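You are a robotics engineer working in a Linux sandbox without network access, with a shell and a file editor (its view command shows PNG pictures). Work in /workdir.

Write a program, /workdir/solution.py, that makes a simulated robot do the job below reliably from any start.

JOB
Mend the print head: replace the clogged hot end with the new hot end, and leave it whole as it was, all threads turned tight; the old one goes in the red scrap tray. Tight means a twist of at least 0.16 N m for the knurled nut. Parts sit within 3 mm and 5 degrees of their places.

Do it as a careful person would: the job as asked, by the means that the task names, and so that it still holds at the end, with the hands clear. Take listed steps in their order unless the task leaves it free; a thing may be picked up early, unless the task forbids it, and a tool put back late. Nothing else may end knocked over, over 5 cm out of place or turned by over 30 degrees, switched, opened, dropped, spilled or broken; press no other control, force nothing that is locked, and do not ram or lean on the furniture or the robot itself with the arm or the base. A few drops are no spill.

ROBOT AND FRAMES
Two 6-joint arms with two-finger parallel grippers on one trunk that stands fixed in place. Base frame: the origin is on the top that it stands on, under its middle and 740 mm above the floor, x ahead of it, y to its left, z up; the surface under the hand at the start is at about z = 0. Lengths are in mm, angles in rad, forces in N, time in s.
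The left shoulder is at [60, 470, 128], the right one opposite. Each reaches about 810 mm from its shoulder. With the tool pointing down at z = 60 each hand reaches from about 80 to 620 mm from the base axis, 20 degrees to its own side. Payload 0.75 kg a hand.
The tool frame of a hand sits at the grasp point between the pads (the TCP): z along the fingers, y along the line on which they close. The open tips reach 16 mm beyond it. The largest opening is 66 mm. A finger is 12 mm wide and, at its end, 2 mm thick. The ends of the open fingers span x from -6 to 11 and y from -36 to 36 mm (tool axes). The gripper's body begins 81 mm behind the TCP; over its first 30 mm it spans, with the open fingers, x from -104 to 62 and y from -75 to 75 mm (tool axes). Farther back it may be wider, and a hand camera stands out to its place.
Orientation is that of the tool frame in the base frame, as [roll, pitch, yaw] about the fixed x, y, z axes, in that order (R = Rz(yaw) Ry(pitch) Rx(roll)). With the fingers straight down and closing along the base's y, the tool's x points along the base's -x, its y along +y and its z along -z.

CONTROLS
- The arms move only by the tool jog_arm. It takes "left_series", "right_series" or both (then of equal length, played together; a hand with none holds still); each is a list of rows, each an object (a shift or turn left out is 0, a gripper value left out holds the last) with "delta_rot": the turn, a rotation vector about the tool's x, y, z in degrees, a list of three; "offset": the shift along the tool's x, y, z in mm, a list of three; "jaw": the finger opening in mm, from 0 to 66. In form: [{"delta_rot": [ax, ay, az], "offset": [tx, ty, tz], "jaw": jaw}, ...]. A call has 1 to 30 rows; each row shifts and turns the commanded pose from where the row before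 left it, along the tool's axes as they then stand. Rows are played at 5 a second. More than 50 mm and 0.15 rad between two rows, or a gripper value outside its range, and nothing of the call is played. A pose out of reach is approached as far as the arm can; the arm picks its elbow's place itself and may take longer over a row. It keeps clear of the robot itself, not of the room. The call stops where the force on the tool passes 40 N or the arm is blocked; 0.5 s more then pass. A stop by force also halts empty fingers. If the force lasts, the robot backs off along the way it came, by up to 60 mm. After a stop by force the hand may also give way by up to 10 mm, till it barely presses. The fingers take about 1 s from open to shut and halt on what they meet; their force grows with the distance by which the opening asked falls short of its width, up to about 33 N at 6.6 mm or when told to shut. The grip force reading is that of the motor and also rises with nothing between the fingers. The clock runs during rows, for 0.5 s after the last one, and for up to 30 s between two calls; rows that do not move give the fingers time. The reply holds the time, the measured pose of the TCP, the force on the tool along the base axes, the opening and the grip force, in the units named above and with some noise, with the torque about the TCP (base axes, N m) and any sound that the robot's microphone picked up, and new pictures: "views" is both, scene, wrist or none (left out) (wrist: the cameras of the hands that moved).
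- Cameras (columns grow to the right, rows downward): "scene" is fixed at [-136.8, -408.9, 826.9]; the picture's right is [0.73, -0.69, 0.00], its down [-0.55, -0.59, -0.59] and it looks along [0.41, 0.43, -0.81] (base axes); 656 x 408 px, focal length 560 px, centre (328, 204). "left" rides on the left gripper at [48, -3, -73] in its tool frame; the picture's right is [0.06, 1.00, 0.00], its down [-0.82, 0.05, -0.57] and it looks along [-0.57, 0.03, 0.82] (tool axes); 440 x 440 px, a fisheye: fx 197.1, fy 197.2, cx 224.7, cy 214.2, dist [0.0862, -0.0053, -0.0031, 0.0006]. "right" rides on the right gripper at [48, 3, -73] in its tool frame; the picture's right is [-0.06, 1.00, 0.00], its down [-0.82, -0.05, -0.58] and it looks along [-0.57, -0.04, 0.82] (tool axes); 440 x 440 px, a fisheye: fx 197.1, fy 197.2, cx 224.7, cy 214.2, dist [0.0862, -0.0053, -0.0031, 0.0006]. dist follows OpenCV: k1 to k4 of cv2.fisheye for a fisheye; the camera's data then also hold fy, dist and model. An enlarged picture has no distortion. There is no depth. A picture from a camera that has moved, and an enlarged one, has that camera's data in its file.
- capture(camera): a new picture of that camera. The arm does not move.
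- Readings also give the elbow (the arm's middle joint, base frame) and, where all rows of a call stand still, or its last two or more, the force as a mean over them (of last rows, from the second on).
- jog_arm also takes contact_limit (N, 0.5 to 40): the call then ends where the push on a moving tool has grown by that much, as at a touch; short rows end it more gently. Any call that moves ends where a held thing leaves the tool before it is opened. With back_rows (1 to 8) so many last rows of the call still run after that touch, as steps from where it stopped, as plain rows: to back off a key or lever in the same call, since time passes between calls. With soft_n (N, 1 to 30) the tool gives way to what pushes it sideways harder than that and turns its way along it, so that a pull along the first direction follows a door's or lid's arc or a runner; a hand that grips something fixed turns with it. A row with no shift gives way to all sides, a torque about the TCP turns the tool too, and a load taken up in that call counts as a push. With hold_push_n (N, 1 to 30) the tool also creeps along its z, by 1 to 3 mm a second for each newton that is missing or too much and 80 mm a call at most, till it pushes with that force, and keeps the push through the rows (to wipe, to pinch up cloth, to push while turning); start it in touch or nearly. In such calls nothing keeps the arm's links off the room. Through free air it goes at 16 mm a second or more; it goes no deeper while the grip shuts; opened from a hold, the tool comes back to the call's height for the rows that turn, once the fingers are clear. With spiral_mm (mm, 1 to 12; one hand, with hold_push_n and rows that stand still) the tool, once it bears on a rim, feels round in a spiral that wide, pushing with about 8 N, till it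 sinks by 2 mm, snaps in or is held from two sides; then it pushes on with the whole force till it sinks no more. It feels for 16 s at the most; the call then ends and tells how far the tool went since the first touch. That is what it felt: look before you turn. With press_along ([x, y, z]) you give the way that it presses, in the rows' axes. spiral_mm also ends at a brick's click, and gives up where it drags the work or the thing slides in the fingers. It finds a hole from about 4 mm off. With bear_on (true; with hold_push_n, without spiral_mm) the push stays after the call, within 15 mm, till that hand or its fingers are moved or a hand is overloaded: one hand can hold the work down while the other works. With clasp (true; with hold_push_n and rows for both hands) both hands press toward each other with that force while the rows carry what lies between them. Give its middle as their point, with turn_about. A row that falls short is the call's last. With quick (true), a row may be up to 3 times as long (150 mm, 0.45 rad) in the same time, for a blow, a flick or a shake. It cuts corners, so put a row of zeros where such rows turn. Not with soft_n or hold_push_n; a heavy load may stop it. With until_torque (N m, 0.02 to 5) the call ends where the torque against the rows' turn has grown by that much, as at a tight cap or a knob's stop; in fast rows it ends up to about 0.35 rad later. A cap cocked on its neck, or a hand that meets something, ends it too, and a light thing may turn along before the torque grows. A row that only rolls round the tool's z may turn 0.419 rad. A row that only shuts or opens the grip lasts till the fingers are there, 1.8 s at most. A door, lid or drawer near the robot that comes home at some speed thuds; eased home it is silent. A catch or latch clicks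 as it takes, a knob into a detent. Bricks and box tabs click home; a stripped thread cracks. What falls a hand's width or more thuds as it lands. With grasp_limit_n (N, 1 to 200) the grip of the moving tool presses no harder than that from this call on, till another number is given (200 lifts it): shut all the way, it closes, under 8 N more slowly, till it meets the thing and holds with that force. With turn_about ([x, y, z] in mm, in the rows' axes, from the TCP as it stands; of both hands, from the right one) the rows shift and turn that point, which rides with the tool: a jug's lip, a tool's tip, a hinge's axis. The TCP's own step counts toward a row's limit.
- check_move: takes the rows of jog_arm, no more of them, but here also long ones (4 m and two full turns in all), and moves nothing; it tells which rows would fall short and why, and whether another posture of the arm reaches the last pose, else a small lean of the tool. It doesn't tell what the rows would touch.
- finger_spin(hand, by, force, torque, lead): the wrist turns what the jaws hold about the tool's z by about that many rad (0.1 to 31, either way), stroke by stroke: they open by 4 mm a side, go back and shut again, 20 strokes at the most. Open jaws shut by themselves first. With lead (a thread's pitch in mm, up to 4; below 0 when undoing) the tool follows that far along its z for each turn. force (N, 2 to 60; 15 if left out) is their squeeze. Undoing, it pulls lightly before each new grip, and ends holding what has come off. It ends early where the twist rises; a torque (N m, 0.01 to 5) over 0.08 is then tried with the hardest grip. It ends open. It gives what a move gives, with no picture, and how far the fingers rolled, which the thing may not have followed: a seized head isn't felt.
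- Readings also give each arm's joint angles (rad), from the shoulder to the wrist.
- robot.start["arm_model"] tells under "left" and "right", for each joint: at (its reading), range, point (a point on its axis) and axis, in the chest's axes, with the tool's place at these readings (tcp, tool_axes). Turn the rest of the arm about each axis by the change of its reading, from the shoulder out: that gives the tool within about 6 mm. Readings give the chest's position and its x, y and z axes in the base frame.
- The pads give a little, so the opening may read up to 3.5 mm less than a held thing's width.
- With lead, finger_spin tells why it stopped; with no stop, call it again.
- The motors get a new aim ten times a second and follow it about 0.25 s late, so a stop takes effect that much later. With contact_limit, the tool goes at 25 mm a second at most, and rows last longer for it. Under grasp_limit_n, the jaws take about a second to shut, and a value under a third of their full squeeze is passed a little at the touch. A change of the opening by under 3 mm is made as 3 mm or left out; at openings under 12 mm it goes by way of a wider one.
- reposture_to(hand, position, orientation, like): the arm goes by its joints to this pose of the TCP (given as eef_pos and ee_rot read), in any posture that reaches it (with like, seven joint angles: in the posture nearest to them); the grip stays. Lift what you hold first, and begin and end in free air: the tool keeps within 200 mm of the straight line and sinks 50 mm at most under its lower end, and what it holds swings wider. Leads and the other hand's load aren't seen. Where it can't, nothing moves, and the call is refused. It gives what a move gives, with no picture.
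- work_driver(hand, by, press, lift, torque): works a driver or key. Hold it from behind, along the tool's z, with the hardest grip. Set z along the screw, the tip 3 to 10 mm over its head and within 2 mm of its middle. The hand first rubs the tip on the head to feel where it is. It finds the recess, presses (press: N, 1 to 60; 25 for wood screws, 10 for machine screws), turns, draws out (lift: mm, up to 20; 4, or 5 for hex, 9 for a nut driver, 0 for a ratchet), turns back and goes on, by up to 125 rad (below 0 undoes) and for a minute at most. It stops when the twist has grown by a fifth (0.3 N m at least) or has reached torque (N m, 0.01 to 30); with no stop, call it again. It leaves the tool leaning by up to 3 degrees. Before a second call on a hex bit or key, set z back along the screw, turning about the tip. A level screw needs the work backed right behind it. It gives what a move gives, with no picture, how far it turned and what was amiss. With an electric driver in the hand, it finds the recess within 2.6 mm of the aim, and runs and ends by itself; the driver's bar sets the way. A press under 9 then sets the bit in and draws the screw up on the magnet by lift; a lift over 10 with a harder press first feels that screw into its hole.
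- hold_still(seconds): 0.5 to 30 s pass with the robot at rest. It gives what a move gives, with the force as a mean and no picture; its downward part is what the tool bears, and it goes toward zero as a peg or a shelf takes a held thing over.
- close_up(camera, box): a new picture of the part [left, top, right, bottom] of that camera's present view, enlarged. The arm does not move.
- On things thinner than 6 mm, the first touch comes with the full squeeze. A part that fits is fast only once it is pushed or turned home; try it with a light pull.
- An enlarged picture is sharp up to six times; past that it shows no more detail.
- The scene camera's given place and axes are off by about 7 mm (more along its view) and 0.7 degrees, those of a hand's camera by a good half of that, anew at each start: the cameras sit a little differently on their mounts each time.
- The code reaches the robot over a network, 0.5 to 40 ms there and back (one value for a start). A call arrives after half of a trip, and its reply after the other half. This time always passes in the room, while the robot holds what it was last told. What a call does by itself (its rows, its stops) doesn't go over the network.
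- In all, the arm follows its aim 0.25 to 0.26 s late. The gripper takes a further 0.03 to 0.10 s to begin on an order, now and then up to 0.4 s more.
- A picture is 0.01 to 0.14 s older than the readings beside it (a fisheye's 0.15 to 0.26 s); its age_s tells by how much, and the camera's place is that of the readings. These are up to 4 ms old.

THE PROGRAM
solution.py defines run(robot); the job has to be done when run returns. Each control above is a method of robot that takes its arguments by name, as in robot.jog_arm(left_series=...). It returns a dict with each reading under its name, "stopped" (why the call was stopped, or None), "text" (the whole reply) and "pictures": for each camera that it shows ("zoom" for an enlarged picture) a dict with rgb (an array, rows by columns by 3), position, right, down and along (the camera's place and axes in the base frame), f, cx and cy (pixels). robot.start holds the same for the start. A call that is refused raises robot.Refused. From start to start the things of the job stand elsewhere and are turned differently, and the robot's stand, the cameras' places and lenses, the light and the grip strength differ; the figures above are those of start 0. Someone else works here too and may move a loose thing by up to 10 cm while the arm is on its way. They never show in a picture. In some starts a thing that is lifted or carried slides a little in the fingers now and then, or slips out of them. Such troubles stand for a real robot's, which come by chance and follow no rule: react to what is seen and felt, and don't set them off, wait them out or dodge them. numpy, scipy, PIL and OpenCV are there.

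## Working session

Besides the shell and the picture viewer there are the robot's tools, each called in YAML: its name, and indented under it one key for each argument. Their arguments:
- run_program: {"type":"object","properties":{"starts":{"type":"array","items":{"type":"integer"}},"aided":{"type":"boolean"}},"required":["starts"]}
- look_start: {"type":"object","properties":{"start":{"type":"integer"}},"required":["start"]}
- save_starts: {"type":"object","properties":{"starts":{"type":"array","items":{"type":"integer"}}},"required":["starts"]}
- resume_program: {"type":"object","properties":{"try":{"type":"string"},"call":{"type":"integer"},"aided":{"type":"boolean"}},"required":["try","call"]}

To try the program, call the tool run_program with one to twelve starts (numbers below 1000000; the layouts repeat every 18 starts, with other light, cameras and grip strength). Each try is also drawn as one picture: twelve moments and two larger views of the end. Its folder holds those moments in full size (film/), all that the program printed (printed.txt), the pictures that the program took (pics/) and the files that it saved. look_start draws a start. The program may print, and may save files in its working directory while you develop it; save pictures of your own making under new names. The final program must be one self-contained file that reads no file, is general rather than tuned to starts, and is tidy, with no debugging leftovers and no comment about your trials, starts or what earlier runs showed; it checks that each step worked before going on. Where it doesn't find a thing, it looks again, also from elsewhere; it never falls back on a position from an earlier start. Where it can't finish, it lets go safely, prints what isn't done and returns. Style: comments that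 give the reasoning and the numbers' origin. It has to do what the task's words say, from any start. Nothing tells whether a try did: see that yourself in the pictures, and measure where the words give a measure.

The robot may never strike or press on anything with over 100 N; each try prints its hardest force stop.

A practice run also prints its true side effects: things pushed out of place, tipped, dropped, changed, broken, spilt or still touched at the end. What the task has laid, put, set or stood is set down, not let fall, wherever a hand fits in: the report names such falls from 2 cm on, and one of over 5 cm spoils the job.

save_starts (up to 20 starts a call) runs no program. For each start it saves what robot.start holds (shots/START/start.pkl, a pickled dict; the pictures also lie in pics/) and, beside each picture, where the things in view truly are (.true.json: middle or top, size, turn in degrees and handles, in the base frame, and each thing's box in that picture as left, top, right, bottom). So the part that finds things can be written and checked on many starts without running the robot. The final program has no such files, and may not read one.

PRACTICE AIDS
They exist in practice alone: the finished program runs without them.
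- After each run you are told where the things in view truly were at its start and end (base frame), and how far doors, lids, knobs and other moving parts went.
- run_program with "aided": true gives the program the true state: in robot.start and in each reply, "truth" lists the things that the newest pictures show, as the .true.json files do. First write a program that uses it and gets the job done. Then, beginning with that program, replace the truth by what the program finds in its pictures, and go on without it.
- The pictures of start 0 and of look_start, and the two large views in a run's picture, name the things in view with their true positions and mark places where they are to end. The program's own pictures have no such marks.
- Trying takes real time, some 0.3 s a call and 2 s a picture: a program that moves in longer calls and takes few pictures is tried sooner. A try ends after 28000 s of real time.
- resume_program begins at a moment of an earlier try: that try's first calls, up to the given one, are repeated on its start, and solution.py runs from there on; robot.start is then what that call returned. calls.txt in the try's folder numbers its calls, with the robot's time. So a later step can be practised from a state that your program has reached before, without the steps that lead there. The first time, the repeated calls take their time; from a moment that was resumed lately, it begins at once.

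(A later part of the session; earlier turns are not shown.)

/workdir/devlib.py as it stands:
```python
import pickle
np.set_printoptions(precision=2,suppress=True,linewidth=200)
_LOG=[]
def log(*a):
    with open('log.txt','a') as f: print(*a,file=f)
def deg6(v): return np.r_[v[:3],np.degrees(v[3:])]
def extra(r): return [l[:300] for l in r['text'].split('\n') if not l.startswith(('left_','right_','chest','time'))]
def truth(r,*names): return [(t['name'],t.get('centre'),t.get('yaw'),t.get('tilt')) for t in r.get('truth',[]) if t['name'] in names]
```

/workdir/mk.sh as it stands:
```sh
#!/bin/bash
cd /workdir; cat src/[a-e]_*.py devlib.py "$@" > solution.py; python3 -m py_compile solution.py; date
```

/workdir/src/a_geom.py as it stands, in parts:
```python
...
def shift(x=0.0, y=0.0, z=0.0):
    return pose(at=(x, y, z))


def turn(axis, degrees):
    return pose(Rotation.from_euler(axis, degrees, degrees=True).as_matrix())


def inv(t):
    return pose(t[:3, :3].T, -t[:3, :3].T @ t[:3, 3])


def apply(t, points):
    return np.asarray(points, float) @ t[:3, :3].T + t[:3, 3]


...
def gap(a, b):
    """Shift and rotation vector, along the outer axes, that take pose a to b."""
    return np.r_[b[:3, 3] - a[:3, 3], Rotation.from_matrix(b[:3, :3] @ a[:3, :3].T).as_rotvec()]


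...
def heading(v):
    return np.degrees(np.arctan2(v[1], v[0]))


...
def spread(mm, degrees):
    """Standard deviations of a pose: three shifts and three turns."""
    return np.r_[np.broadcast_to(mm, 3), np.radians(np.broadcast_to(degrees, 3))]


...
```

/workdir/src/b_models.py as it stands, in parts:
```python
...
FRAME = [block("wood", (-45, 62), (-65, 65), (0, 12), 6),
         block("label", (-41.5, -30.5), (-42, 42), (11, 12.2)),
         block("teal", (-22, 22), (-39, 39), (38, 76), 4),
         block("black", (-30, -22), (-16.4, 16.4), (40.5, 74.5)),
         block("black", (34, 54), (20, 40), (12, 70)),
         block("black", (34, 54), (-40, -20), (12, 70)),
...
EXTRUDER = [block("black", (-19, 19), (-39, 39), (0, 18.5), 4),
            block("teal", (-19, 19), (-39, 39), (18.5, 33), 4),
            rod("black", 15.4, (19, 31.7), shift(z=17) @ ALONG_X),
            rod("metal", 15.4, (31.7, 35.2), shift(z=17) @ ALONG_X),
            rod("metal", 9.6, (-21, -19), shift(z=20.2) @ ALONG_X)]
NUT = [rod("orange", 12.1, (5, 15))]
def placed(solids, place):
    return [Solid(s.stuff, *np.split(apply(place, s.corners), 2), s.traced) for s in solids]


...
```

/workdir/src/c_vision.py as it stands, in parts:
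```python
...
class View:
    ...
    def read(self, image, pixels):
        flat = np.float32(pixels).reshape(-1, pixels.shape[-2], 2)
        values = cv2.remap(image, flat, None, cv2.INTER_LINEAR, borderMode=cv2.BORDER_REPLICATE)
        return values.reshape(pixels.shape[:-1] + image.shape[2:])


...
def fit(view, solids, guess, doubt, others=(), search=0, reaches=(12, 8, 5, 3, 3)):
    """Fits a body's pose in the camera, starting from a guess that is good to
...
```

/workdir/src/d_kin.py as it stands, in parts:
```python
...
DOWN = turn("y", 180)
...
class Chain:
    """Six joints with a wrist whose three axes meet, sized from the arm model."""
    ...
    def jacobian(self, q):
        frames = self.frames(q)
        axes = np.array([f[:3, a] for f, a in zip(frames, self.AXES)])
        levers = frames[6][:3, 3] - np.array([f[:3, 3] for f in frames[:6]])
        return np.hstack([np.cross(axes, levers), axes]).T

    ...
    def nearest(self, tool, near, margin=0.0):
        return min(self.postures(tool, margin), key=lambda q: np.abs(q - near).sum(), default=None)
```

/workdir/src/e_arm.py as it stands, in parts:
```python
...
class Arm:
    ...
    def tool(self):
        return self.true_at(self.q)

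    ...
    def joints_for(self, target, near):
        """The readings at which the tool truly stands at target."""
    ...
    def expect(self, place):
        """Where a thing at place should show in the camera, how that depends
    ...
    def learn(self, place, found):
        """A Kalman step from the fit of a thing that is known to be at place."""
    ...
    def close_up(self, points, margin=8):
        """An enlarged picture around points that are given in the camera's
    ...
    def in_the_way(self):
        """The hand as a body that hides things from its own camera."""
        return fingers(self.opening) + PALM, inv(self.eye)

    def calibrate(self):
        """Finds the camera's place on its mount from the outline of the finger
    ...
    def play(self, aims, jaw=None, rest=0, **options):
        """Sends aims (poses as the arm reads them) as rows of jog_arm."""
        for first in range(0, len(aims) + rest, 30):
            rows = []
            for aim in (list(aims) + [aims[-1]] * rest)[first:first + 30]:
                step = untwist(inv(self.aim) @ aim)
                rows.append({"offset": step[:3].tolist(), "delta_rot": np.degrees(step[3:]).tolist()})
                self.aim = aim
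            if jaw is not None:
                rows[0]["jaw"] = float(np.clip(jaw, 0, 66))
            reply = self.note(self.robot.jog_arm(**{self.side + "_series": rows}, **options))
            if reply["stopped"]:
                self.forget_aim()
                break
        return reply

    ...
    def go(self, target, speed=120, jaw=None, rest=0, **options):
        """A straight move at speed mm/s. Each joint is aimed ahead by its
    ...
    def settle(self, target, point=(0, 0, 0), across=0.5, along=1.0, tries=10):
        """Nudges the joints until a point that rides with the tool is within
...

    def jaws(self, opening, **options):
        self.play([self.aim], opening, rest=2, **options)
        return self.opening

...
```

View /workdir/v/a.png

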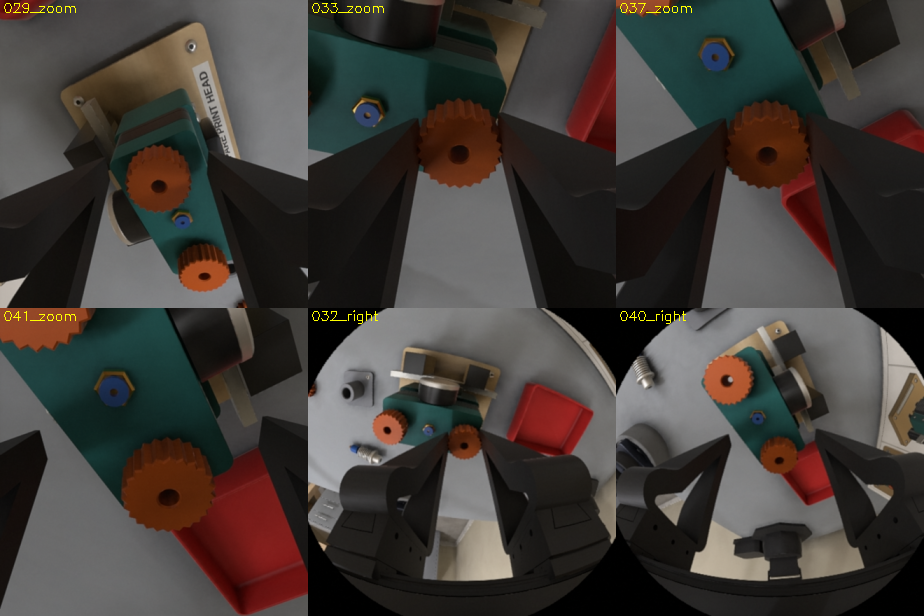

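View /workdir/runs/008_start2/film.png

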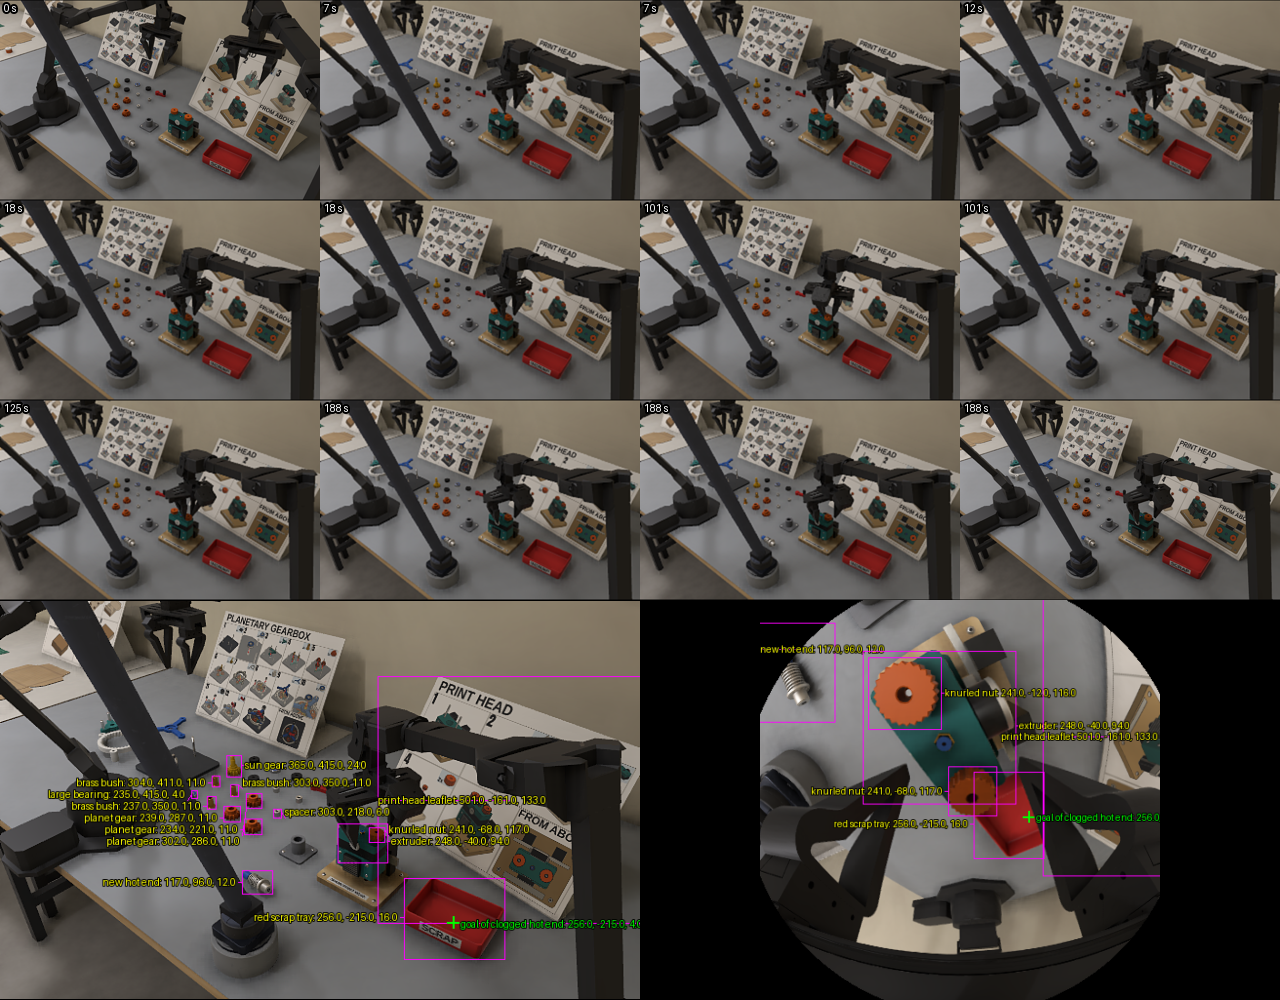

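```bash
cd /workdir; python3 - <<'E'
import re
s=open('src/e_arm.py').read()
s=s.replace('''rows.append({"offset": step[:3].tolist(), "delta_rot": np.degrees(step[3:]).tolist()})''','''rows.append({"offset": step[:3].round(4).tolist(),
                             "delta_rot": np.degrees(step[3:]).round(5).tolist()})''')
s=s.replace('''    def jaws(self''','''    def roll(self, degrees, step=23, rest=0, **options):
        """Turns the last joint alone; 23 degrees is about the most for a row."""
        count = int(np.ceil(abs(degrees) / step))
        aims = [self.aim @ turn("z", degrees * (k + 1) / count) for k in range(count)]
        return self.play(aims, rest=rest, **options)

    def jaws(self''')
open('src/e_arm.py','w').write(s)
E
cat > exp.py <<'E'
def look(a,H,solids,search=0):
    seen,_,sd=a.expect(H)
    v=a.close_up(apply(seen,np.vstack([s.corners for s in solids])))
    f=fit(v,solids,seen,2*sd+spread(1,.3),[a.in_the_way()],search=search)
    before=a.tool
    if f.share>.5: a.learn(H,f)
    log('look %.2f %d'%(f.share,f.count),deg6(gap(before,a.tool)))
    return f
def run(robot):
    a=Arm(robot,'right'); l=Arm(robot,'left')
    T={t['name']:t for t in robot.start['truth']}
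    H=shift(*(np.array(T['extruder']['centre'])*[1,1,0]+[-7,0,0]))
    HEAD=FRAME+placed(EXTRUDER,shift(z=76))+placed(NUT,shift(0,28,109))+placed(NUT,shift(0,-28,109))
    BODY=FRAME+placed(EXTRUDER,shift(z=76))+placed(NUT,shift(0,28,109))
    l.go(shift(250,400,300)@DOWN,speed=200)
    a.go(H@shift(-20,-28,220)@DOWN,speed=200,rest=2)
    log('cal',a.calibrate(),a.mount[:3,3])
    look(a,H,HEAD,45)
    yaw=turn('z',-60)
    for z in (160,140,128):
        tg=H@shift(0,-28,z)@yaw@DOWN
        a.go(tg,speed=60,jaw=36,rest=1); t0=a.reply['time']; log('go',deg6(gap(tg,a.tool)))
        look(a,H,HEAD)
        log('settle',a.settle(tg,(0,0,10)),a.reply['time']-t0,deg6(gap(tg,a.tool)))
    def st(n): log(n,'%.1f'%a.reply['time'],apply(inv(H),apply(a.tool,(0,0,10))),'q6 %.0f'%np.degrees(a.q[5]),'op',a.opening,a.reply['right_grip_force'],a.force,a.reply['right_wrist_torque'],extra(a.reply))
    for k in range(14):
        a.jaws(0,grasp_limit_n=20); st('shut')
        a.roll(-240,rest=1); st('roll')
        aim=a.aim; z0=a.tool[2,3]
        a.play([shift(z=4)@aim,shift(z=8)@aim],rest=2); st('pull')
        if a.tool[2,3]-z0>3:
            a.play([shift(z=18)@aim,shift(z=28)@aim],rest=2); st('lift')
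            robot.close_up(camera='right',box=[145,120,305,280]); r=robot.capture(camera='right'); log(truth(r,'knurled nut'))
            break
        a.play([aim],rest=1); st('back')
        a.jaws(34); st('open')
        a.roll(240,rest=1); st('return')
        r=robot.capture(camera='right'); n=truth(r,'knurled nut'); log(n)
        look(a,H,BODY)
        tg=H@shift(0,-28,128+max(t[1][2] for t in n)-116)@yaw@DOWN
        log('settle',a.settle(tg,(0,0,10)),deg6(gap(tg,a.tool)))
E
./mk.sh exp.py
```

```text
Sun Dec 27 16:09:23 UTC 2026
```

run_program:
  starts: [2]
  aided: true

```text
start 2: the program ran to its end; ended at 160 s after 146 calls; force stops 0; side effects: hd nut is still touched; picture: runs/009_start2/film.png
truly, at the start (base frame, mm): new hot end middle [117.0, 96.0, 12.0], turned -8.0 degrees; extruder middle [248.0, -40.0, 94.0], turned -90.0 degrees; knurled nut middle [241.0, -12.0, 116.0], turned -90.0 degrees; knurled nut middle [241.0, -68.0, 116.0], turned -90.0 degrees; scrap top [256.0, -215.0, 4.0], turned -87.0 degrees; red scrap tray middle [256.0, -215.0, 16.0], turned -87.0 degrees; spacer middle [303.0, 218.0, 6.0], turned -99.0 degrees; planet gear middle [234.0, 221.0, 11.0], turned -72.0 degrees; spacer middle [372.0, 217.0, 6.0], turned -101.0 degrees; print head leaflet middle [501.0, -161.0, 133.0], turned -102.0 degrees; crank middle [438.0, 209.0, 16.0], turned -82.0 degrees; planet gear middle [302.0, 286.0, 11.0], turned -77.0 degrees; planet gear middle [239.0, 287.0, 11.0], turned -115.0 degrees; spacer middle [371.0, 284.0, 6.0], turned -92.0 degrees; thumb nut middle [437.0, 280.0, 8.0], turned -90.0 degrees; brass bush middle [303.0, 350.0, 11.0], turned -109.0 degrees
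truly, at the end (base frame, mm): new hot end middle [117.0, 96.0, 12.0], turned -8.0 degrees; extruder middle [248.0, -40.0, 94.0], turned -90.0 degrees; knurled nut middle [241.0, -12.0, 116.0], turned -90.0 degrees; knurled nut middle [240.0, -70.0, 148.0], turned 142.0 degrees; scrap top [256.0, -215.0, 4.0], turned -87.0 degrees; red scrap tray middle [256.0, -215.0, 16.0], turned -87.0 degrees; print head leaflet middle [501.0, -161.0, 133.0], turned -102.0 degrees; brass bush middle [237.0, 350.0, 11.0], turned -109.0 degrees; large bearing middle [235.0, 415.0, 4.0], turned -97.0 degrees; brass bush middle [304.0, 411.0, 11.0], turned -76.0 degrees; brass bush middle [303.0, 350.0, 11.0], turned -109.0 degrees; sun gear middle [365.0, 415.0, 24.0], turned -72.0 degrees; planet gear middle [239.0, 287.0, 11.0], turned -115.0 degrees; planet gear middle [302.0, 286.0, 11.0], turned -77.0 degrees; thumb nut middle [366.0, 350.0, 8.0], turned -90.0 degrees; planet gear middle [234.0, 221.0, 11.0], turned -72.0 degrees
```

```bash
cd /workdir; d=$(ls -d runs/* | tail -1); echo $d; cut -c1-200 $d/log.txt
```

```text
runs/009_start2
cal True [ 50.38   3.5  -77.59]
look 0.95 621 [ 4.32 -5.52  1.05 -1.43  0.25  2.27]
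go [ 2.06 -0.25  2.67  0.28 -0.53 -0.09]
look 0.96 472 [-0.84  0.22  0.25 -0.2   0.07  0.38]
settle True 4.499999999999999 [ 0.09  0.24  0.88 -0.4   0.08  0.05]
go [ 0.35 -0.15  1.12  0.19 -0.29 -0.04]
look 0.94 429 [ 0.16 -0.14 -0.08 -0.01  0.   -0.08]
settle True 3.8000000000000007 [ 0.21 -0.1   0.77  0.04 -0.16  0.13]
go [ 0.55 -0.05  0.64  0.03 -0.11  0.43]
look 0.92 376 [-0.26  0.33  0.33  0.07  0.02 -0.02]
settle True 0.0 [ 0.3   0.29  0.95  0.11 -0.08  0.4 ]
shut 19.5 [ -0.02 -27.86 118.13] q6 128 op 24.0 17.5 [0.  0.5 5.4] [-0.04, -0.03, -0.02] ["right joints allow a turn about the tool's z of: [0.698, -5.236]"]
roll 22.4 [ -0.31 -27.6  118.52] q6 -111 op 24.0 17.6 [0.3 0.1 5.1] [0.03, 0.12, -0.13] ["right joints allow a turn about the tool's z of: [4.887, -1.047]"]
pull 23.7 [ -0.45 -27.63 118.67] q6 -111 op 24.0 17.7 [-2.5 -5.3 -7.1] [0.33, -0.02, -0.13] ["right joints allow a turn about the tool's z of: [4.887, -1.047]"]
back 24.6 [ -0.36 -27.54 118.57] q6 -111 op 24.0 17.7 [0.6 2.4 6.8] [-0.1, 0.18, -0.14] ["right joints allow a turn about the tool's z of: [4.887, -1.047]"]
open 26.0 [ -0.37 -27.14 117.11] q6 -111 op 34.0 0.1 [0.5 2.3 2.3] [-0.07, 0.06, -0.11] ["right joints allow a turn about the tool's z of: [4.887, -1.047]"]
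return 28.9 [ -2.68 -27.41 115.99] q6 128 op 34.0 0.4 [-2.7 -5.9 -1. ] [0.08, -0.11, 0.13] ["right joints allow a turn about the tool's z of: [0.698, -5.236]"]
[('knurled nut', [241.0, -12.0, 116.0], -90.0, 0), ('knurled nut', [241.0, -68.0, 117.0], 149.0, 0)]
look 0.89 328 [ 0.51 -0.27 -0.63 -0.11 -0.05  0.04]
settle True [-0.03 -0.22  0.76 -0.42  0.07  0.15]
shut 34.8 [  0.02 -27.54 118.59] q6 129 op 24.0 19.6 [ 0.1 -0.1  1.6] [0.07, -0.12, 0.05] ["right joints allow a turn about the tool's z of: [0.698, -5.236]"]
roll 37.7 [  0.41 -27.83 119.09] q6 -111 op 24.0 18.8 [1.4 3.3 2. ] [-0.03, -0.01, -0.12] ["right joints allow a turn about the tool's z of: [4.887, -1.047]"]
pull 39.1 [  0.26 -28.08 119.33] q6 -111 op 24.0 19.3 [ -0.6  -2.1 -12.3] [0.31, -0.21, -0.1] ["right joints allow a turn about the tool's z of: [4.887, -1.047]"]
back 40.0 [  0.35 -28.09 119.33] q6 -111 op 24.0 19.2 [0.9 2.7 2. ] [-0.15, -0.06, -0.07] ["right joints allow a turn about the tool's z of: [4.887, -1.047]"]
open 41.3 [  0.31 -27.91 119.1 ] q6 -111 op 34.0 0.1 [1.6 3.5 1.5] [-0.11, 0.09, -0.04] ["right joints allow a turn about the tool's z of: [4.887, -1.047]"]
return 44.2 [ -0.34 -28.32 117.11] q6 128 op 34.0 0.1 [1.5 1.9 0.1] [0.06, -0.1, 0.11] ["right joints allow a turn about the tool's z of: [0.698, -5.236]"]
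[('knurled nut', [241.0, -12.0, 116.0], -90.0, 0), ('knurled nut', [241.0, -68.0, 118.0], 29.0, 0)]
look 0.88 344 [-0.05 -0.08  0.06  0.   -0.01 -0.01]
settle True [-0.06  0.29 -0.7  -0.3   0.2  -0.14]
shut 48.2 [  0.02 -28.25 119.23] q6 129 op 24.0 17.8 [1.3 5.1 2.6] [-0.14, -0.04, -0.12] ["right joints allow a turn about the tool's z of: [0.698, -5.236]"]
roll 51.1 [ -0.25 -28.05 119.65] q6 -110 op 24.0 17.9 [0.3 5.5 4.3] [0.08, 0.16, -0.13] ["right joints allow a turn about the tool's z of: [4.887, -1.047]"]
pull 52.5 [ -0.31 -28.22 119.61] q6 -111 op 24.0 17.5 [ -0.9  -1.3 -11.8] [0.31, -0.21, -0.11] ["right joints allow a turn about the tool's z of: [4.887, -1.047]"]
back 53.4 [ -0.29 -28.15 119.6 ] q6 -111 op 24.0 17.8 [1.3 6.3 5.6] [-0.2, 0.04, -0.1] ["right joints allow a turn about the tool's z of: [4.887, -1.047]"]
open 54.7 [  0.51 -28.87 118.43] q6 -111 op 34.0 0.1 [1.1 4.8 1.9] [-0.11, 0.09, -0.11] ["right joints allow a turn about the tool's z of: [4.887, -1.047]"]
return 57.7 [  1.78 -29.37 117.62] q6 129 op 34.0 0.0 [0.4 2.5 1.5] [-0.02, 0.01, 0.09] ["right joints allow a turn about the tool's z of: [0.698, -5.236]"]
[('knurled nut', [241.0, -12.0, 116.0], -90.0, 0), ('knurled nut', [241.0, -68.0, 118.0], -91.0, 0)]
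look 0.89 395 [ 0.06 -0.1  -0.19 -0.03  0.    0.03]
settle False [-0.52  0.4  -0.21 -0.18  0.21 -0.17]
shut 66.7 [ -0.16 -27.39 119.86] q6 129 op 24.0 17.5 [-0.8 -2.7  0.7] [0.08, 0.03, -0.01] ["right joints allow a turn about the tool's z of: [0.698, -5.236]"]
roll 69.7 [  0.88 -28.18 120.49] q6 -111 op 24.0 17.6 [-1.6 -2.3  0.3] [-0.01, -0.11, -0.12] ["right joints allow a turn about the tool's z of: [4.887, -1.047]"]
pull 71.0 [  0.8  -28.23 120.52] q6 -111 op 24.0 18.2 [ -0.9  -3.1 -10.7] [0.31, -0.21, -0.05] ["right joints allow a turn about the tool's z of: [4.887, -1.047]"]
back 71.9 [  0.83 -28.17 120.45] q6 -111 op 24.0 18.0 [1.8 5.1 3.5] [-0.22, 0.05, -0.09] ["right joints allow a turn about the tool's z of: [4.887, -1.047]"]
open 73.2 [  0.81 -28.3  120.34] q6 -111 op 34.0 0.1 [1.3 2.5 0.4] [0.03, 0.01, 0.03] ["right joints allow a turn about the tool's z of: [4.887, -1.047]"]
return 76.1 [  0.22 -28.7  119.07] q6 128 op 34.0 0.0 [1.2 1.9 0.4] [-0.13, -0.01, 0.06] ["right joints allow a turn about the tool's z of: [0.698, -5.236]"]
[('knurled nut', [241.0, -12.0, 116.0], -90.0, 0), ('knurled nut', [241.0, -68.0, 119.0], 148.0, 0)]
look 0.90 353 [ 0.08  0.14  0.01  0.04 -0.01  0.07]
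settle True [-0.29  0.37  0.6  -0.08 -0.15  0.32]
shut 81.8 [ -0.15 -27.63 121.66] q6 129 op 24.0 17.7 [1.5 5.3 0.1] [-0.11, 0.04, 0.12] ["right joints allow a turn about the tool's z of: [0.698, -5.236]"]
roll 84.7 [  0.82 -28.   122.39] q6 -111 op 24.0 17.7 [1.5 6.  0. ] [-0.15, 0.05, -0.12] ["right joints allow a turn about the tool's z of: [4.887, -1.047]"]
pull 86.0 [  0.7  -28.   122.57] q6 -111 op 24.0 18.0 [ -1.3   0.6 -15.7] [0.3, -0.19, -0.09] ["right joints allow a turn about the tool's z of: [4.887, -1.047]"]
back 86.9 [  0.67 -27.98 122.48] q6 -111 op 24.0 18.0 [ 4.6 11.2  0.4] [-0.24, 0.12, -0.08] ["right joints allow a turn about the tool's z of: [4.887, -1.047]"]
open 88.2 [  0.78 -27.96 124.6 ] q6 -111 op 34.0 0.0 [4.  8.2 0.3] [-0.06, 0.04, 0.02] ["right joints allow a turn about the tool's z of: [4.887, -1.047]"]
return 91.2 [  0.31 -28.75 125.4 ] q6 128 op 34.0 0.1 [-1.9 -3.7 -2.6] [0.08, -0.07, 0.11] ["right joints allow a turn about the tool's z of: [0.698, -5.236]"]
[('knurled nut', [241.0, -12.0, 116.0], -90.0, 0), ('knurled nut', [241.0, -68.0, 119.0], 27.0, 0)]
look 0.90 363 [ 0.13  0.02  0.08  0.01 -0.02 -0.1 ]
settle True [ 0.27 -0.36  0.33  0.35 -0.06 -0.18]
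shut 93.7 [  0.27 -28.08 120.49] q6 129 op 24.0 17.9 [0.7 1.5 5.2] [-0.19, -0.02, 0.11] ["right joints allow a turn about the tool's z of: [0.698, -5.236]"]
roll 96.6 [  0.26 -28.07 120.81] q6 -110 op 24.0 17.8 [-1.5 -2.2  4. ] [0.06, 0.08, -0.13] ["right joints allow a turn about the tool's z of: [4.887, -1.047]"]
pull 98.0 [  0.3  -28.09 120.95] q6 -110 op 24.0 17.4 [-1.1 -3.  -8.1] [0.33, -0.11, -0.06] ["right joints allow a turn about the tool's z of: [4.887, -1.047]"]
back 98.9 [  0.27 -27.96 120.85] q6 -110 op 24.0 17.9 [2.9 6.7 7.5] [-0.16, 0.18, -0.1] ["right joints allow a turn about the tool's z of: [4.887, -1.047]"]
open 100.2 [ -0.54 -29.29 118.85] q6 -111 op 34.0 0.0 [1.4 3.1 2.5] [-0.12, -0.01, -0.06] ["right joints allow a turn about the tool's z of: [4.887, -1.047]"]
return 103.1 [ -0.73 -30.32 117.78] q6 129 op 34.0 0.0 [-1.8 -3.7  0. ] [0.07, 0.01, 0.11] ["right joints allow a turn about the tool's z of: [0.698, -5.236]"]
[('knurled nut', [241.0, -12.0, 116.0], -90.0, 0), ('knurled nut', [241.0, -68.0, 120.0], -95.0, 0)]
look 0.88 352 [-0.5   0.11 -0.04 -0.01  0.07  0.12]
settle True [ 0.04  0.06  0.74  0.3  -0.33  0.1 ]
shut 107.1 [ -0.15 -27.84 122.61] q6 129 op 24.0 17.9 [1.8 4.  2.7] [-0.12, 0.11, -0.08] ["right joints allow a turn about the tool's z of: [0.698, -5.236]"]
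roll 110.0 [ -0.21 -27.9  122.92] q6 -111 op 24.0 17.6 [1.4 2.1 1.9] [0.03, -0.1, -0.1] ["right joints allow a turn about the tool's z of: [4.887, -1.047]"]
pull 111.3 [ -0.3  -27.87 123.02] q6 -111 op 24.0 18.0 [  1.    1.1 -11.5] [0.21, -0.21, -0.03] ["right joints allow a turn about the tool's z of: [4.887, -1.047]"]
back 112.2 [ -0.29 -27.82 122.91] q6 -111 op 24.0 17.5 [ 1.5  2.1 -0.3] [-0.06, -0.01, -0.03] ["right joints allow a turn about the tool's z of: [4.887, -1.047]"]
open 113.6 [ -1.15 -29.23 122.96] q6 -111 op 34.0 0.1 [-2.  -2.4 -0.5] [0.08, -0.08, -0.07] ["right joints allow a turn about the tool's z of: [4.887, -1.047]"]
return 116.5 [ -1.13 -29.18 122.53] q6 128 op 34.0 0.0 [-1.1 -3.7  0.1] [0.07, -0.09, 0.11] ["right joints allow a turn about the tool's z of: [0.698, -5.236]"]
[('knurled nut', [241.0, -12.0, 116.0], -90.0, 0), ('knurled nut', [241.0, -68.0, 120.0], 145.0, 0)]
look 0.89 359 [ 0.2  -0.12 -0.02 -0.02 -0.05 -0.01]
settle False [-0.22 -1.01 -0.8  -0.42  0.07 -0.03]
shut 125.3 [  0.39 -28.35 122.41] q6 129 op 24.0 19.4 [ 1.8  1.5 -0.1] [-0.14, 0.1, 0.05] ["right joints allow a turn about the tool's z of: [0.698, -5.236]"]
roll 128.2 [ -0.61 -28.01 123.03] q6 -111 op 24.0 18.9 [1.  1.6 0. ] [0.09, -0.07, -0.12] ["right joints allow a turn about the tool's z of: [4.887, -1.047]"]
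pull 129.6 [ -0.72 -28.2  123.08] q6 -111 op 24.0 19.0 [ -1.4  -5.2 -16. ] [0.33, -0.17, -0.08] ["right joints allow a turn about the tool's z of: [4.887, -1.047]"]
back 130.5 [ -0.7  -28.15 123.1 ] q6 -111 op 24.0 19.1 [1.2 2.5 1. ] [-0.14, 0.05, -0.06] ["right joints allow a turn about the tool's z of: [4.887, -1.047]"]
open 131.8 [ -0.32 -27.33 123.23] q6 -111 op 34.0 0.1 [ 2.3  5.5 -0.7] [-0.06, 0.07, -0.12] ["right joints allow a turn about the tool's z of: [4.887, -1.047]"]
return 134.7 [ -0.97 -26.64 123.71] q6 128 op 34.0 0.2 [2.4 4.2 0.4] [-0.14, -0.01, 0.12] ["right joints allow a turn about the tool's z of: [0.698, -5.236]"]
[('knurled nut', [241.0, -12.0, 116.0], -90.0, 0), ('knurled nut', [241.0, -68.0, 121.0], 24.0, 0)]
look 0.90 354 [ 0.16 -0.06 -0.26 -0.05 -0.02 -0.02]
settle True [ 0.39  0.12  0.06  0.    0.05 -0.13]
shut 140.3 [  0.05 -27.89 122.94] q6 129 op 24.0 18.1 [0.7 0.1 2.1] [-0.08, 0.12, -0.06] ["right joints allow a turn about the tool's z of: [0.698, -5.236]"]
roll 143.2 [  0.36 -28.21 123.42] q6 -111 op 24.0 18.4 [-0.5 -2.   2.7] [-0.1, -0.07, -0.12] ["right joints allow a turn about the tool's z of: [4.887, -1.047]"]
pull 144.6 [  0.44 -28.15 123.7 ] q6 -111 op 24.0 17.7 [-2.3 -4.3 -7.9] [0.26, -0.17, -0.1] ["right joints allow a turn about the tool's z of: [4.887, -1.047]"]
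back 145.5 [  0.52 -28.07 123.6 ] q6 -111 op 24.0 17.8 [0.9 2.4 7.5] [-0.37, 0.04, -0.08] ["right joints allow a turn about the tool's z of: [4.887, -1.047]"]
open 146.8 [  0.76 -26.91 123.31] q6 -111 op 34.0 0.1 [0.  0.3 2.6] [-0.06, 0.1, 0.02] ["right joints allow a turn about the tool's z of: [4.887, -1.047]"]
return 149.7 [  0.02 -27.79 120.4 ] q6 128 op 34.0 0.0 [-0.6 -0.6  0. ] [0.07, -0.09, 0.12] ["right joints allow a turn about the tool's z of: [0.698, -5.236]"]
[('knurled nut', [241.0, -12.0, 116.0], -90.0, 0), ('knurled nut', [241.0, -68.0, 121.0], -97.0, 0)]
look 0.90 350 [-0.21 -0.01  0.19  0.02  0.03  0.05]
settle True [-0.12 -0.3   0.39 -0.25  0.13 -0.18]
shut 154.2 [  0.12 -28.09 123.47] q6 129 op 24.0 17.9 [3.7 6.4 0. ] [-0.08, 0.04, 0.03] ["right joints allow a turn about the tool's z of: [0.698, -5.236]"]
roll 157.2 [ -0.34 -28.3  125.35] q6 -110 op 24.0 17.9 [ 1.1  2.7 -1.6] [0.21, -0.05, -0.06] ["right joints allow a turn about the tool's z of: [4.887, -1.047]"]
pull 158.5 [ -1.51 -30.68 128.87] q6 -110 op 24.0 17.5 [-0.5  0.  -4.4] [0.12, 0.01, -0.08] ["right joints allow a turn about the tool's z of: [4.887, -1.047]"]
lift 159.8 [ -1.01 -29.48 150.33] q6 -110 op 24.0 18.1 [-0.2  0.8 -4. ] [0.13, -0.01, -0.08] ["right joints allow a turn about the tool's z of: [4.887, -1.047]"]
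[('knurled nut', [241.0, -12.0, 116.0], -90.0, 0), ('knurled nut', [240.0, -70.0, 148.0], 142.0, 1)]
```

```bash
cd /workdir
python3 - <<'E'
s=open('src/e_arm.py').read()
s=s.replace('''    def roll(self''','''    def relax(self):
        """Aims at the middle of each joint's friction band, where it holds best."""
        self.way = np.zeros(6)
        return self.chain.tool(self.q - self.sag)

    def roll(self''')
open('src/e_arm.py','w').write(s)
s=open('devlib.py').read()
s+='''
REC=[]
_note=Arm.note
def note(self,r):
    _note(self,r)
    if hasattr(self,'aim'):
        REC.append((self.side,r['time'],self.q.copy(),self.aim.copy(),np.r_[r[self.side+'_force'],r[self.side+'_wrist_torque']],r['stopped']))
    return r
Arm.note=note
SHOTS=[]
def shot(a,name,points):
    v=a.close_up(apply(inv(a.camera),points)); SHOTS.append((name,v,a.camera,a.in_the_way()[1],a.opening)); return v
def dump(**k):
    pickle.dump(dict(rec=REC,shots=[(n,v.__dict__,c,w,o) for n,v,c,w,o in SHOTS],**k),open('out.pkl','wb'))
'''
open('devlib.py','w').write(s)
E
cat > exp.py <<'E'
def look(a,H,solids,search=0):
    seen,_,sd=a.expect(H)
    v=a.close_up(apply(seen,np.vstack([s.corners for s in solids])))
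    f=fit(v,solids,seen,2*sd+spread(1,.3),[a.in_the_way()],search=search)
    before=a.tool
    if f.share>.5: a.learn(H,f)
    if f.share<.8: log('look %.2f %d'%(f.share,f.count),deg6(gap(before,a.tool)))
    return f
def cube(H,lo,hi): return apply(H,[[x,y,z] for x in (lo[0],hi[0]) for y in (lo[1],hi[1]) for z in (lo[2],hi[2])])
def run(robot):
  try: run2(robot)
  finally: dump()
def run2(robot):
    a=Arm(robot,'right'); l=Arm(robot,'left')
    T={t['name']:t for t in robot.start['truth']}
    H=shift(*(np.array(T['extruder']['centre'])*[1,1,0]+[-7,0,0]))
    EX=placed(EXTRUDER,shift(z=76)); N={s:placed(NUT,shift(0,28*s,109)) for s in (1,-1)}
    l.go(shift(250,400,300)@DOWN,speed=200)
    a.go(H@shift(-20,-28,220)@DOWN,speed=200,rest=2)
    log('cal',a.calibrate(),a.mount[:3,3])
    look(a,H,FRAME+EX+N[1]+N[-1],45)
    def st(n): log(n,'%.1f'%a.reply['time'],apply(inv(H),apply(a.tool,(0,0,10))),'op',a.opening,a.force)
    def yawfor(p,q6):
        return turn('z',heading(np.array(p[:2])-a.chain.shoulder[:2])-q6)
    def travel(p,rot,z=190,**k):
        t=a.tool
        if t[2,3]<z-5: a.go(shift(z=z-t[2,3])@t,speed=100)
        tg=shift(p[0],p[1],z)@rot
        dq=a.joints_for(tg,a.q)[5]-a.q[5]
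        if abs(dq)>.5: a.roll(np.degrees(dq))
        a.go(tg,speed=150,**k)
    for s in (-1,1):
        P=H@shift(0,28*s,0); yaw=yawfor(P[:3,3],150)
        ON=FRAME+EX+(N[1] if s<0 else [])
        travel(P[:3,3],yaw@DOWN,jaw=36)
        for z in (150,128):
            tg=P@shift(z=z)@yaw@DOWN
            a.go(tg,speed=60,rest=1); look(a,H,ON+N[s]); a.settle(tg,(0,0,10))
        for k in range(10):
            a.play([a.relax()],0,rest=2,grasp_limit_n=20)
            a.roll(-300)
            z0=a.tool[2,3]; st('roll')
            a.play([shift(z=7)@a.relax()],rest=2)
            if a.tool[2,3]-z0>2: break
            a.play([a.relax()],rest=1); a.jaws(34); a.roll(300); st('back')
        log('strokes',k+1)
        a.go(shift(z=30)@a.tool,speed=60,rest=1)
        shot(a,'nut in hand',apply(a.tool,[[-20,-20,0],[20,20,50]]))
        spot=(110,-200+40*s)
        travel(spot,DOWN)
        a.go(shift(*spot,40)@DOWN,speed=100,rest=1); a.settle(shift(*spot,40)@DOWN,across=1.5)
        for z in range(30,5,-3):
            a.go(shift(*spot,z)@DOWN,speed=30,rest=1); log('down',z,a.tool[2,3].round(1),a.force)
            if a.tool[2,3]>z+4: break
        a.play([a.relax()],rest=1); a.jaws(40)
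        a.go(shift(*spot,70)@DOWN,speed=60,rest=2); shot(a,'nut',cube(shift(*spot),(-20,-20,0),(20,20,20)))
    travel(H[:3,3],turn('z',90)@DOWN,jaw=66)
    for z in (150,125,110):
        tg=H@shift(7,0,z)@turn('z',90)@DOWN
        a.go(tg,speed=60,rest=1); look(a,H,FRAME+EX); a.settle(tg,(0,0,10))
        shot(a,'ex',cube(H,(-30,-45,60),(40,45,120)))
    a.play([a.relax()],0,rest=2,grasp_limit_n=200); st('grip')
    for z in (114,120,130,140,150,165,185):
        a.go(H@shift(7,0,z)@turn('z',90)@DOWN,speed=30,rest=1); st('lift')
    shot(a,'ex up',cube(H,(-30,-45,60),(40,45,190)))
    spot=(110,-300)
    travel(spot,turn('z',90)@DOWN)
    a.go(shift(*spot,60)@turn('z',90)@DOWN,speed=100,rest=1)
    for z in range(48,20,-3):
        a.go(shift(*spot,z)@turn('z',90)@DOWN,speed=30,rest=1); log('down',z,a.tool[2,3].round(1),a.force)
        if a.tool[2,3]>z+5: break
    a.play([a.relax()],rest=1); a.jaws(66)
    a.go(shift(*spot,110)@turn('z',90)@DOWN,speed=60,rest=2); shot(a,'ex down',cube(shift(*spot),(-50,-50,0),(50,50,40)))
    for yaw,d,z in ((0,-20,150),(60,-20,150),(120,-20,150),(180,-20,150),(-60,-20,150),(0,-50,150),(0,30,150)):
        t=H@turn('z',yaw)@shift(d,0,z)@DOWN
        travel(t[:3,3],turn('z',yaw)@DOWN,z=z,rest=2); look(a,H,FRAME)
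        shot(a,'open',cube(H,(-25,-42,40),(25,42,120)))
    dump(H=H)
E
./mk.sh exp.py
```

```text
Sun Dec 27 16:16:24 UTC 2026
```

run_program:
  starts: [2]
  aided: true

```text
start 2: the program crashed; ended at 76 s after 49 calls; force stops 0; side effects: hd nut is still touched; picture: runs/010_start2/film.png
truly, at the start (base frame, mm): new hot end middle [117.0, 96.0, 12.0], turned -8.0 degrees; extruder middle [248.0, -40.0, 94.0], turned -90.0 degrees; knurled nut middle [241.0, -12.0, 116.0], turned -90.0 degrees; knurled nut middle [241.0, -68.0, 116.0], turned -90.0 degrees; scrap top [256.0, -215.0, 4.0], turned -87.0 degrees; red scrap tray middle [256.0, -215.0, 16.0], turned -87.0 degrees; spacer middle [303.0, 218.0, 6.0], turned -99.0 degrees; planet gear middle [234.0, 221.0, 11.0], turned -72.0 degrees; spacer middle [372.0, 217.0, 6.0], turned -101.0 degrees; print head leaflet middle [501.0, -161.0, 133.0], turned -102.0 degrees; crank middle [438.0, 209.0, 16.0], turned -82.0 degrees; planet gear middle [302.0, 286.0, 11.0], turned -77.0 degrees; planet gear middle [239.0, 287.0, 11.0], turned -115.0 degrees; spacer middle [371.0, 284.0, 6.0], turned -92.0 degrees; thumb nut middle [437.0, 280.0, 8.0], turned -90.0 degrees; brass bush middle [303.0, 350.0, 11.0], turned -109.0 degrees
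truly, at the end (base frame, mm): new hot end middle [117.0, 96.0, 12.0], turned -8.0 degrees; extruder middle [248.0, -40.0, 94.0], turned -90.0 degrees; knurled nut middle [241.0, -12.0, 116.0], turned -90.0 degrees; knurled nut middle [241.0, -68.0, 119.0], turned 28.0 degrees; scrap top [256.0, -215.0, 4.0], turned -87.0 degrees; red scrap tray middle [256.0, -215.0, 16.0], turned -87.0 degrees; planet gear middle [234.0, 221.0, 11.0], turned -72.0 degrees; brass bush middle [237.0, 350.0, 11.0], turned -109.0 degrees; large bearing middle [235.0, 415.0, 4.0], turned -97.0 degrees; print head leaflet middle [501.0, -161.0, 133.0], turned -102.0 degrees; brass bush middle [304.0, 411.0, 11.0], turned -76.0 degrees; spacer middle [303.0, 218.0, 6.0], turned -99.0 degrees; brass bush middle [303.0, 350.0, 11.0], turned -109.0 degrees; sun gear middle [365.0, 415.0, 24.0], turned -72.0 degrees; planet gear middle [239.0, 287.0, 11.0], turned -115.0 degrees; planet gear middle [302.0, 286.0, 11.0], turned -77.0 degrees
Traceback (most recent call last):
  File "solution.py", line 717, in run
    try: run2(robot)
         ~~~~^^^^^^^
  File "solution.py", line 746, in run2
    a.play([a.relax()],0,rest=2,grasp_limit_n=20)
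    ~~~~~~^^^^^^^^^^^^^^^^^^^^^^^^^^^^^^^^^^^^^^^
  File "solution.py", line 605, in play
    reply = self.note(self.robot.jog_arm(**{self.side + "_series": rows}, **options))
                      ~~~~~~~~~~~~~~~~~~^^^^^^^^^^^^^^^^^^^^^^^^^^^^^^^^^^^^^^^^^^^^
Refused: row 1 steps farther than a row can; nothing moved
```

```bash
cd /workdir; d=$(ls -d runs/* | tail -1); echo $d; cut -c1-120 $d/log.txt; cat $d/printed.txt | tail
```

```text
runs/010_start2
cal True [ 50.37   3.52 -77.59]
roll 15.9 [  0.08 -27.9  117.93] op 23.6 [1.2 1.7 3.8]
back 22.6 [  0.72 -26.87 118.21] op 33.6 [ 0.7 -1.  -1.2]
roll 27.0 [  1.13 -27.44 118.73] op 23.6 [0.5 0.7 2. ]
back 33.7 [  1.41 -26.4  118.91] op 33.6 [-0.9 -2.7 -1.8]
roll 38.1 [  1.36 -27.28 118.88] op 23.8 [-1.3 -2.4  2.4]
back 44.8 [  2.11 -26.33 118.85] op 33.8 [ 0.1 -0.8  1. ]
roll 49.2 [  2.54 -25.9  118.65] op 23.6 [-1.4 -3.2  0.5]
back 56.0 [  3.87 -24.74 119.16] op 33.6 [1.9 4.  2. ]
roll 60.4 [  5.98 -23.86 118.55] op 22.0 [-3.  -5.7  0.3]
back 67.0 [  4.05 -24.32 118.36] op 34.2 [-3.  -4.6 -1.3]
roll 70.6 [-14.99 -18.03 119.81] op 0.0 [ 0.  -1.1 -0.8]
back 76.5 [-25.02  -7.65 122.87] op 33.6 [ 0.2 10.2 -2.8]
    ~~~~~~^^^^^^^^^^^^^^^^^^^^^^^^^^^^^^^^^^^^^^^
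  File "solution.py", line 605, in play
    reply = self.note(self.robot.jog_arm(**{self.side + "_series": rows}, **options))
                      ~~~~~~~~~~~~~~~~~~^^^^^^^^^^^^^^^^^^^^^^^^^^^^^^^^^^^^^^^^^^^^
    return self._answer()
           ~~~~~~~~~~~~^^
Refused: row 1 steps farther than a row can; nothing moved
```

```bash
cd /workdir; cat > t8.py <<'E'
exec(open('dev.py').read())
d=pickle.load(open(sys.argv[1]+'/out.pkl','rb'))
s=pickle.load(open('shots/%s/start.pkl'%sys.argv[1].split('start')[-1],'rb'))
c=Chain(s,'right')
E=[];Tq=[];Q=[]
for side,t,q,aim,w,stop in d['rec']:
    if side!='right' or stop: continue
    qa=c.nearest(aim,q)
    if qa is None: continue
    J=c.jacobian(q); J[:3]/=1000
    E.append(qa-q);Tq.append(J.T@w);Q.append(q)
E=np.array(E);Tq=np.array(Tq);Q=np.array(Q)
ok=np.abs(E).max(1)<.05
E,Tq,Q=E[ok],Tq[ok],Q[ok]
for j in range(6):
    A=np.c_[Tq[:,j],np.ones(len(E))]
    x=np.linalg.lstsq(A,E[:,j],rcond=None)[0]
    print(j,'K %.1f'%(-1/x[0]),'off mrad %.1f'%(x[1]*1e3),'res %.2f'%(1e3*(A@x-E[:,j]).std()),'sd E %.1f'%(1e3*E[:,j].std()),'tq range',Tq[:,j].min().round(2),Tq[:,j].max().round(2))
print(np.c_[E*1e3,Tq][:40])
E
python3 t8.py runs/010_start2
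```

```text
0 K 131.5 off mrad -0.4 res 2.32 sd E 4.8 tq range -0.54 2.87
1 K 500.5 off mrad -4.3 res 4.23 sd E 5.4 tq range -1.77 5.14
2 K 394.0 off mrad 1.4 res 4.10 sd E 6.1 tq range -2.05 4.99
3 K 74.4 off mrad 5.4 res 2.49 sd E 4.0 tq range -0.18 1.26
4 K -615.5 off mrad -3.3 res 5.74 sd E 5.8 tq range -0.89 1.8
5 K 15.1 off mrad -3.6 res 4.47 sd E 6.7 tq range -0.12 0.15
[[  0.51   9.25 -21.05   3.23   7.18  -0.65  -0.34   0.68   2.6   -0.16   1.8   -0.09]
 [  0.1    2.51  -7.13   6.3    2.46   1.04  -0.15   0.74   2.28  -0.04   1.42  -0.08]
 [ -1.88   3.73   8.22   8.37  -5.08   0.99   0.49  -1.14  -0.82   0.18  -0.01  -0.02]
 [  5.4    4.59   7.02   4.71  -4.43  -1.63  -0.18  -1.3   -0.84  -0.07   0.1    0.08]
 [ -1.31   5.44   3.35   5.03   1.24  -2.47  -0.14  -1.47  -1.58   0.03  -0.4    0.01]
 [ -3.4    3.28  12.93   8.12  -9.98  -7.78  -0.43  -1.44  -1.21  -0.02  -0.11   0.15]
 [ -3.24   4.49   8.86   6.84  -3.82  -6.43   0.25  -1.28  -1.42   0.11  -0.36   0.08]
 [  0.52  -6.16   1.56   4.29  -8.11  -4.05   0.02  -0.85  -0.29  -0.04   0.22   0.08]
 [  0.3   -4.75   1.51   6.56  -7.6  -11.44  -0.3   -1.57  -1.56  -0.01  -0.31   0.11]
 [  0.92 -14.03  -9.62   4.99   7.69   1.04  -0.16   4.99   4.9    0.01   1.    -0.07]
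 [  1.2   -5.64   0.93   3.51  -6.53  -3.26  -0.16  -0.36   0.23   0.04   0.37  -0.02]
 [  1.09  -5.31   1.2    6.94  -5.9   -4.12  -0.38   0.63   1.84  -0.1    1.06  -0.02]
 [  0.65  -6.18   2.51   4.69  -3.14   5.58  -0.41   0.46   0.46  -0.18   0.06  -0.05]
 [ -1.15  -5.67   1.14   3.85  -7.81  -1.64   0.39   0.04   1.53   0.02   1.08   0.06]
 [  1.72  -3.9    0.39   5.34  -7.69 -18.66  -0.15  -0.8   -0.73   0.16  -0.09   0.08]
 [  0.28 -13.21 -11.29   5.39   9.37   2.48   0.23   5.14   4.99   0.17   0.97  -0.09]
 [  1.39  -5.62   1.19   3.52  -6.76  -3.09  -0.35  -1.03  -1.37  -0.03  -0.42  -0.05]
 [  1.37  -5.73   1.71   5.57  -6.08  -3.56  -0.3    0.29   0.6   -0.1    0.35  -0.03]
 [  0.05  -5.15   1.08   5.37  -1.51   9.47  -0.03   0.68   1.18  -0.01   0.46  -0.08]
 [ -3.51  -5.99   1.61   4.77  -8.82 -10.24  -0.3   -1.77  -2.05   0.16  -0.49   0.15]
 [  0.63  -3.82  -1.63   6.2   -7.25 -18.82   0.02  -0.95   0.13   0.03   0.65   0.08]
 [  0.07 -11.64 -13.29   5.77  12.     1.91  -0.02   5.12   4.84   0.07   0.89  -0.06]
 [  1.2   -5.52   1.07   3.51  -6.75  -3.26   0.08   0.04   0.74   0.09   0.53  -0.06]
 [  1.16  -5.76   1.66   6.05  -7.23  -4.05  -0.31   0.3    1.13  -0.14   0.72  -0.11]
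 [  0.17  -6.66   2.18   7.51  -2.56   7.06  -0.12  -0.34  -0.    -0.05   0.24  -0.06]
 [ -5.55  -5.27   0.32   2.48  -3.78  -9.86   0.53   0.07   0.4    0.22   0.22   0.03]
 [  0.83  -4.48  -1.22   5.45  -1.09 -16.57  -0.09  -0.22   0.79   0.09   0.7    0.09]
 [  0.18 -15.76  -6.95   5.78   4.09  -1.14   0.19   2.43   2.58   0.15   0.59  -0.05]
 [  0.91  -5.85   1.19   4.26  -7.03  -3.7   -0.54   0.3    2.22  -0.17   1.47  -0.03]
 [  1.05  -5.59   1.09   7.25  -3.15  -4.26  -0.11   0.89   1.96  -0.04   1.06  -0.06]
 [  1.92  -5.97   2.88   5.78  -1.79   8.3    0.06  -0.77  -1.65  -0.07  -0.77  -0.12]
 [ -9.42  -5.16  -0.71   2.64  -6.11  -9.54   1.13  -0.79   0.56   0.52   0.71   0.11]
 [  3.74  -4.44  -2.82   5.93   6.17 -14.76   0.09  -0.49   1.27   0.11   0.93   0.11]
 [  0.81 -16.63  -5.62   4.16   3.09   2.87  -0.18   1.89   3.21  -0.02   1.26  -0.08]
 [  1.16  -5.53   1.06   3.6   -6.75  -3.31  -0.05  -0.64  -0.55   0.16  -0.01  -0.01]
 [  1.06  -4.85   0.69   6.47  -6.65  -4.08   0.06   0.55   2.09   0.07   1.24  -0.05]
 [ -3.75  -3.38  -3.25   6.68  -7.83   8.43   0.49   0.59   1.84   0.23   1.09  -0.09]
 [ -8.93  -6.31   1.63  -0.07 -10.55  -8.2    0.48  -0.74   0.8    0.34   0.9    0.05]
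 [  0.91  -9.61 -10.86   1.66   1.17  -3.29   0.     1.61   1.7   -0.06   0.42  -0.04]
 [  1.29  -5.3    1.43   3.43   5.08  -3.18   0.02  -0.07  -1.15  -0.05  -0.89   0.01]]
```

```bash
cd /workdir; python3 - <<'E'
s=open('src/e_arm.py').read()
s=s.replace('''    def roll(self, degrees, step=23, rest=0, **options):
        """Turns the last joint alone; 23 degrees is about the most for a row."""
        count = int(np.ceil(abs(degrees) / step))
''','''    def roll(self, to, step=23, rest=1, **options):
        """Turns the last joint alone to an angle; 23 degrees is about the most for a row."""
        degrees = to - np.degrees(self.chain.nearest(self.aim, self.q)[5])
        count = int(np.ceil(abs(degrees) / step + 1e-6))
''')
open('src/e_arm.py','w').write(s)
s=open('exp.py').read()
a=s.index("        for k in range(10):"); b=s.index("        log('strokes'")
s=s[:a]+'''        for k in range(10):
            a.jaws(0,grasp_limit_n=20)
            a.roll(-150)
            z0=a.tool[2,3]; aim=a.aim
            a.play([shift(z=8)@aim],rest=2)
            if a.tool[2,3]-z0>2: break
            a.play([aim],34,rest=2); a.roll(150); st('back')
            tg=shift(z=.67)@tg; a.settle(tg,(0,0,10),1,1.2)
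'''+s[b:]
s=s.replace("if abs(dq)>.5: a.roll(np.degrees(dq))","if abs(dq)>.5: a.roll(np.degrees(dq+a.q[5]))")
s=s.replace("a.play([a.relax()],0,rest=2,grasp_limit_n=200)","a.jaws(0,grasp_limit_n=200)")
s=s.replace("""        dq=a.joints_for(tg,a.q)[5]-a.q[5]""","""        dq=a.joints_for(tg,np.r_[a.q[:5],0])[5]-a.q[5]""")
open('exp.py','w').write(s)
E
./mk.sh exp.py
```

```text
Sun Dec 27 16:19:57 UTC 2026
```

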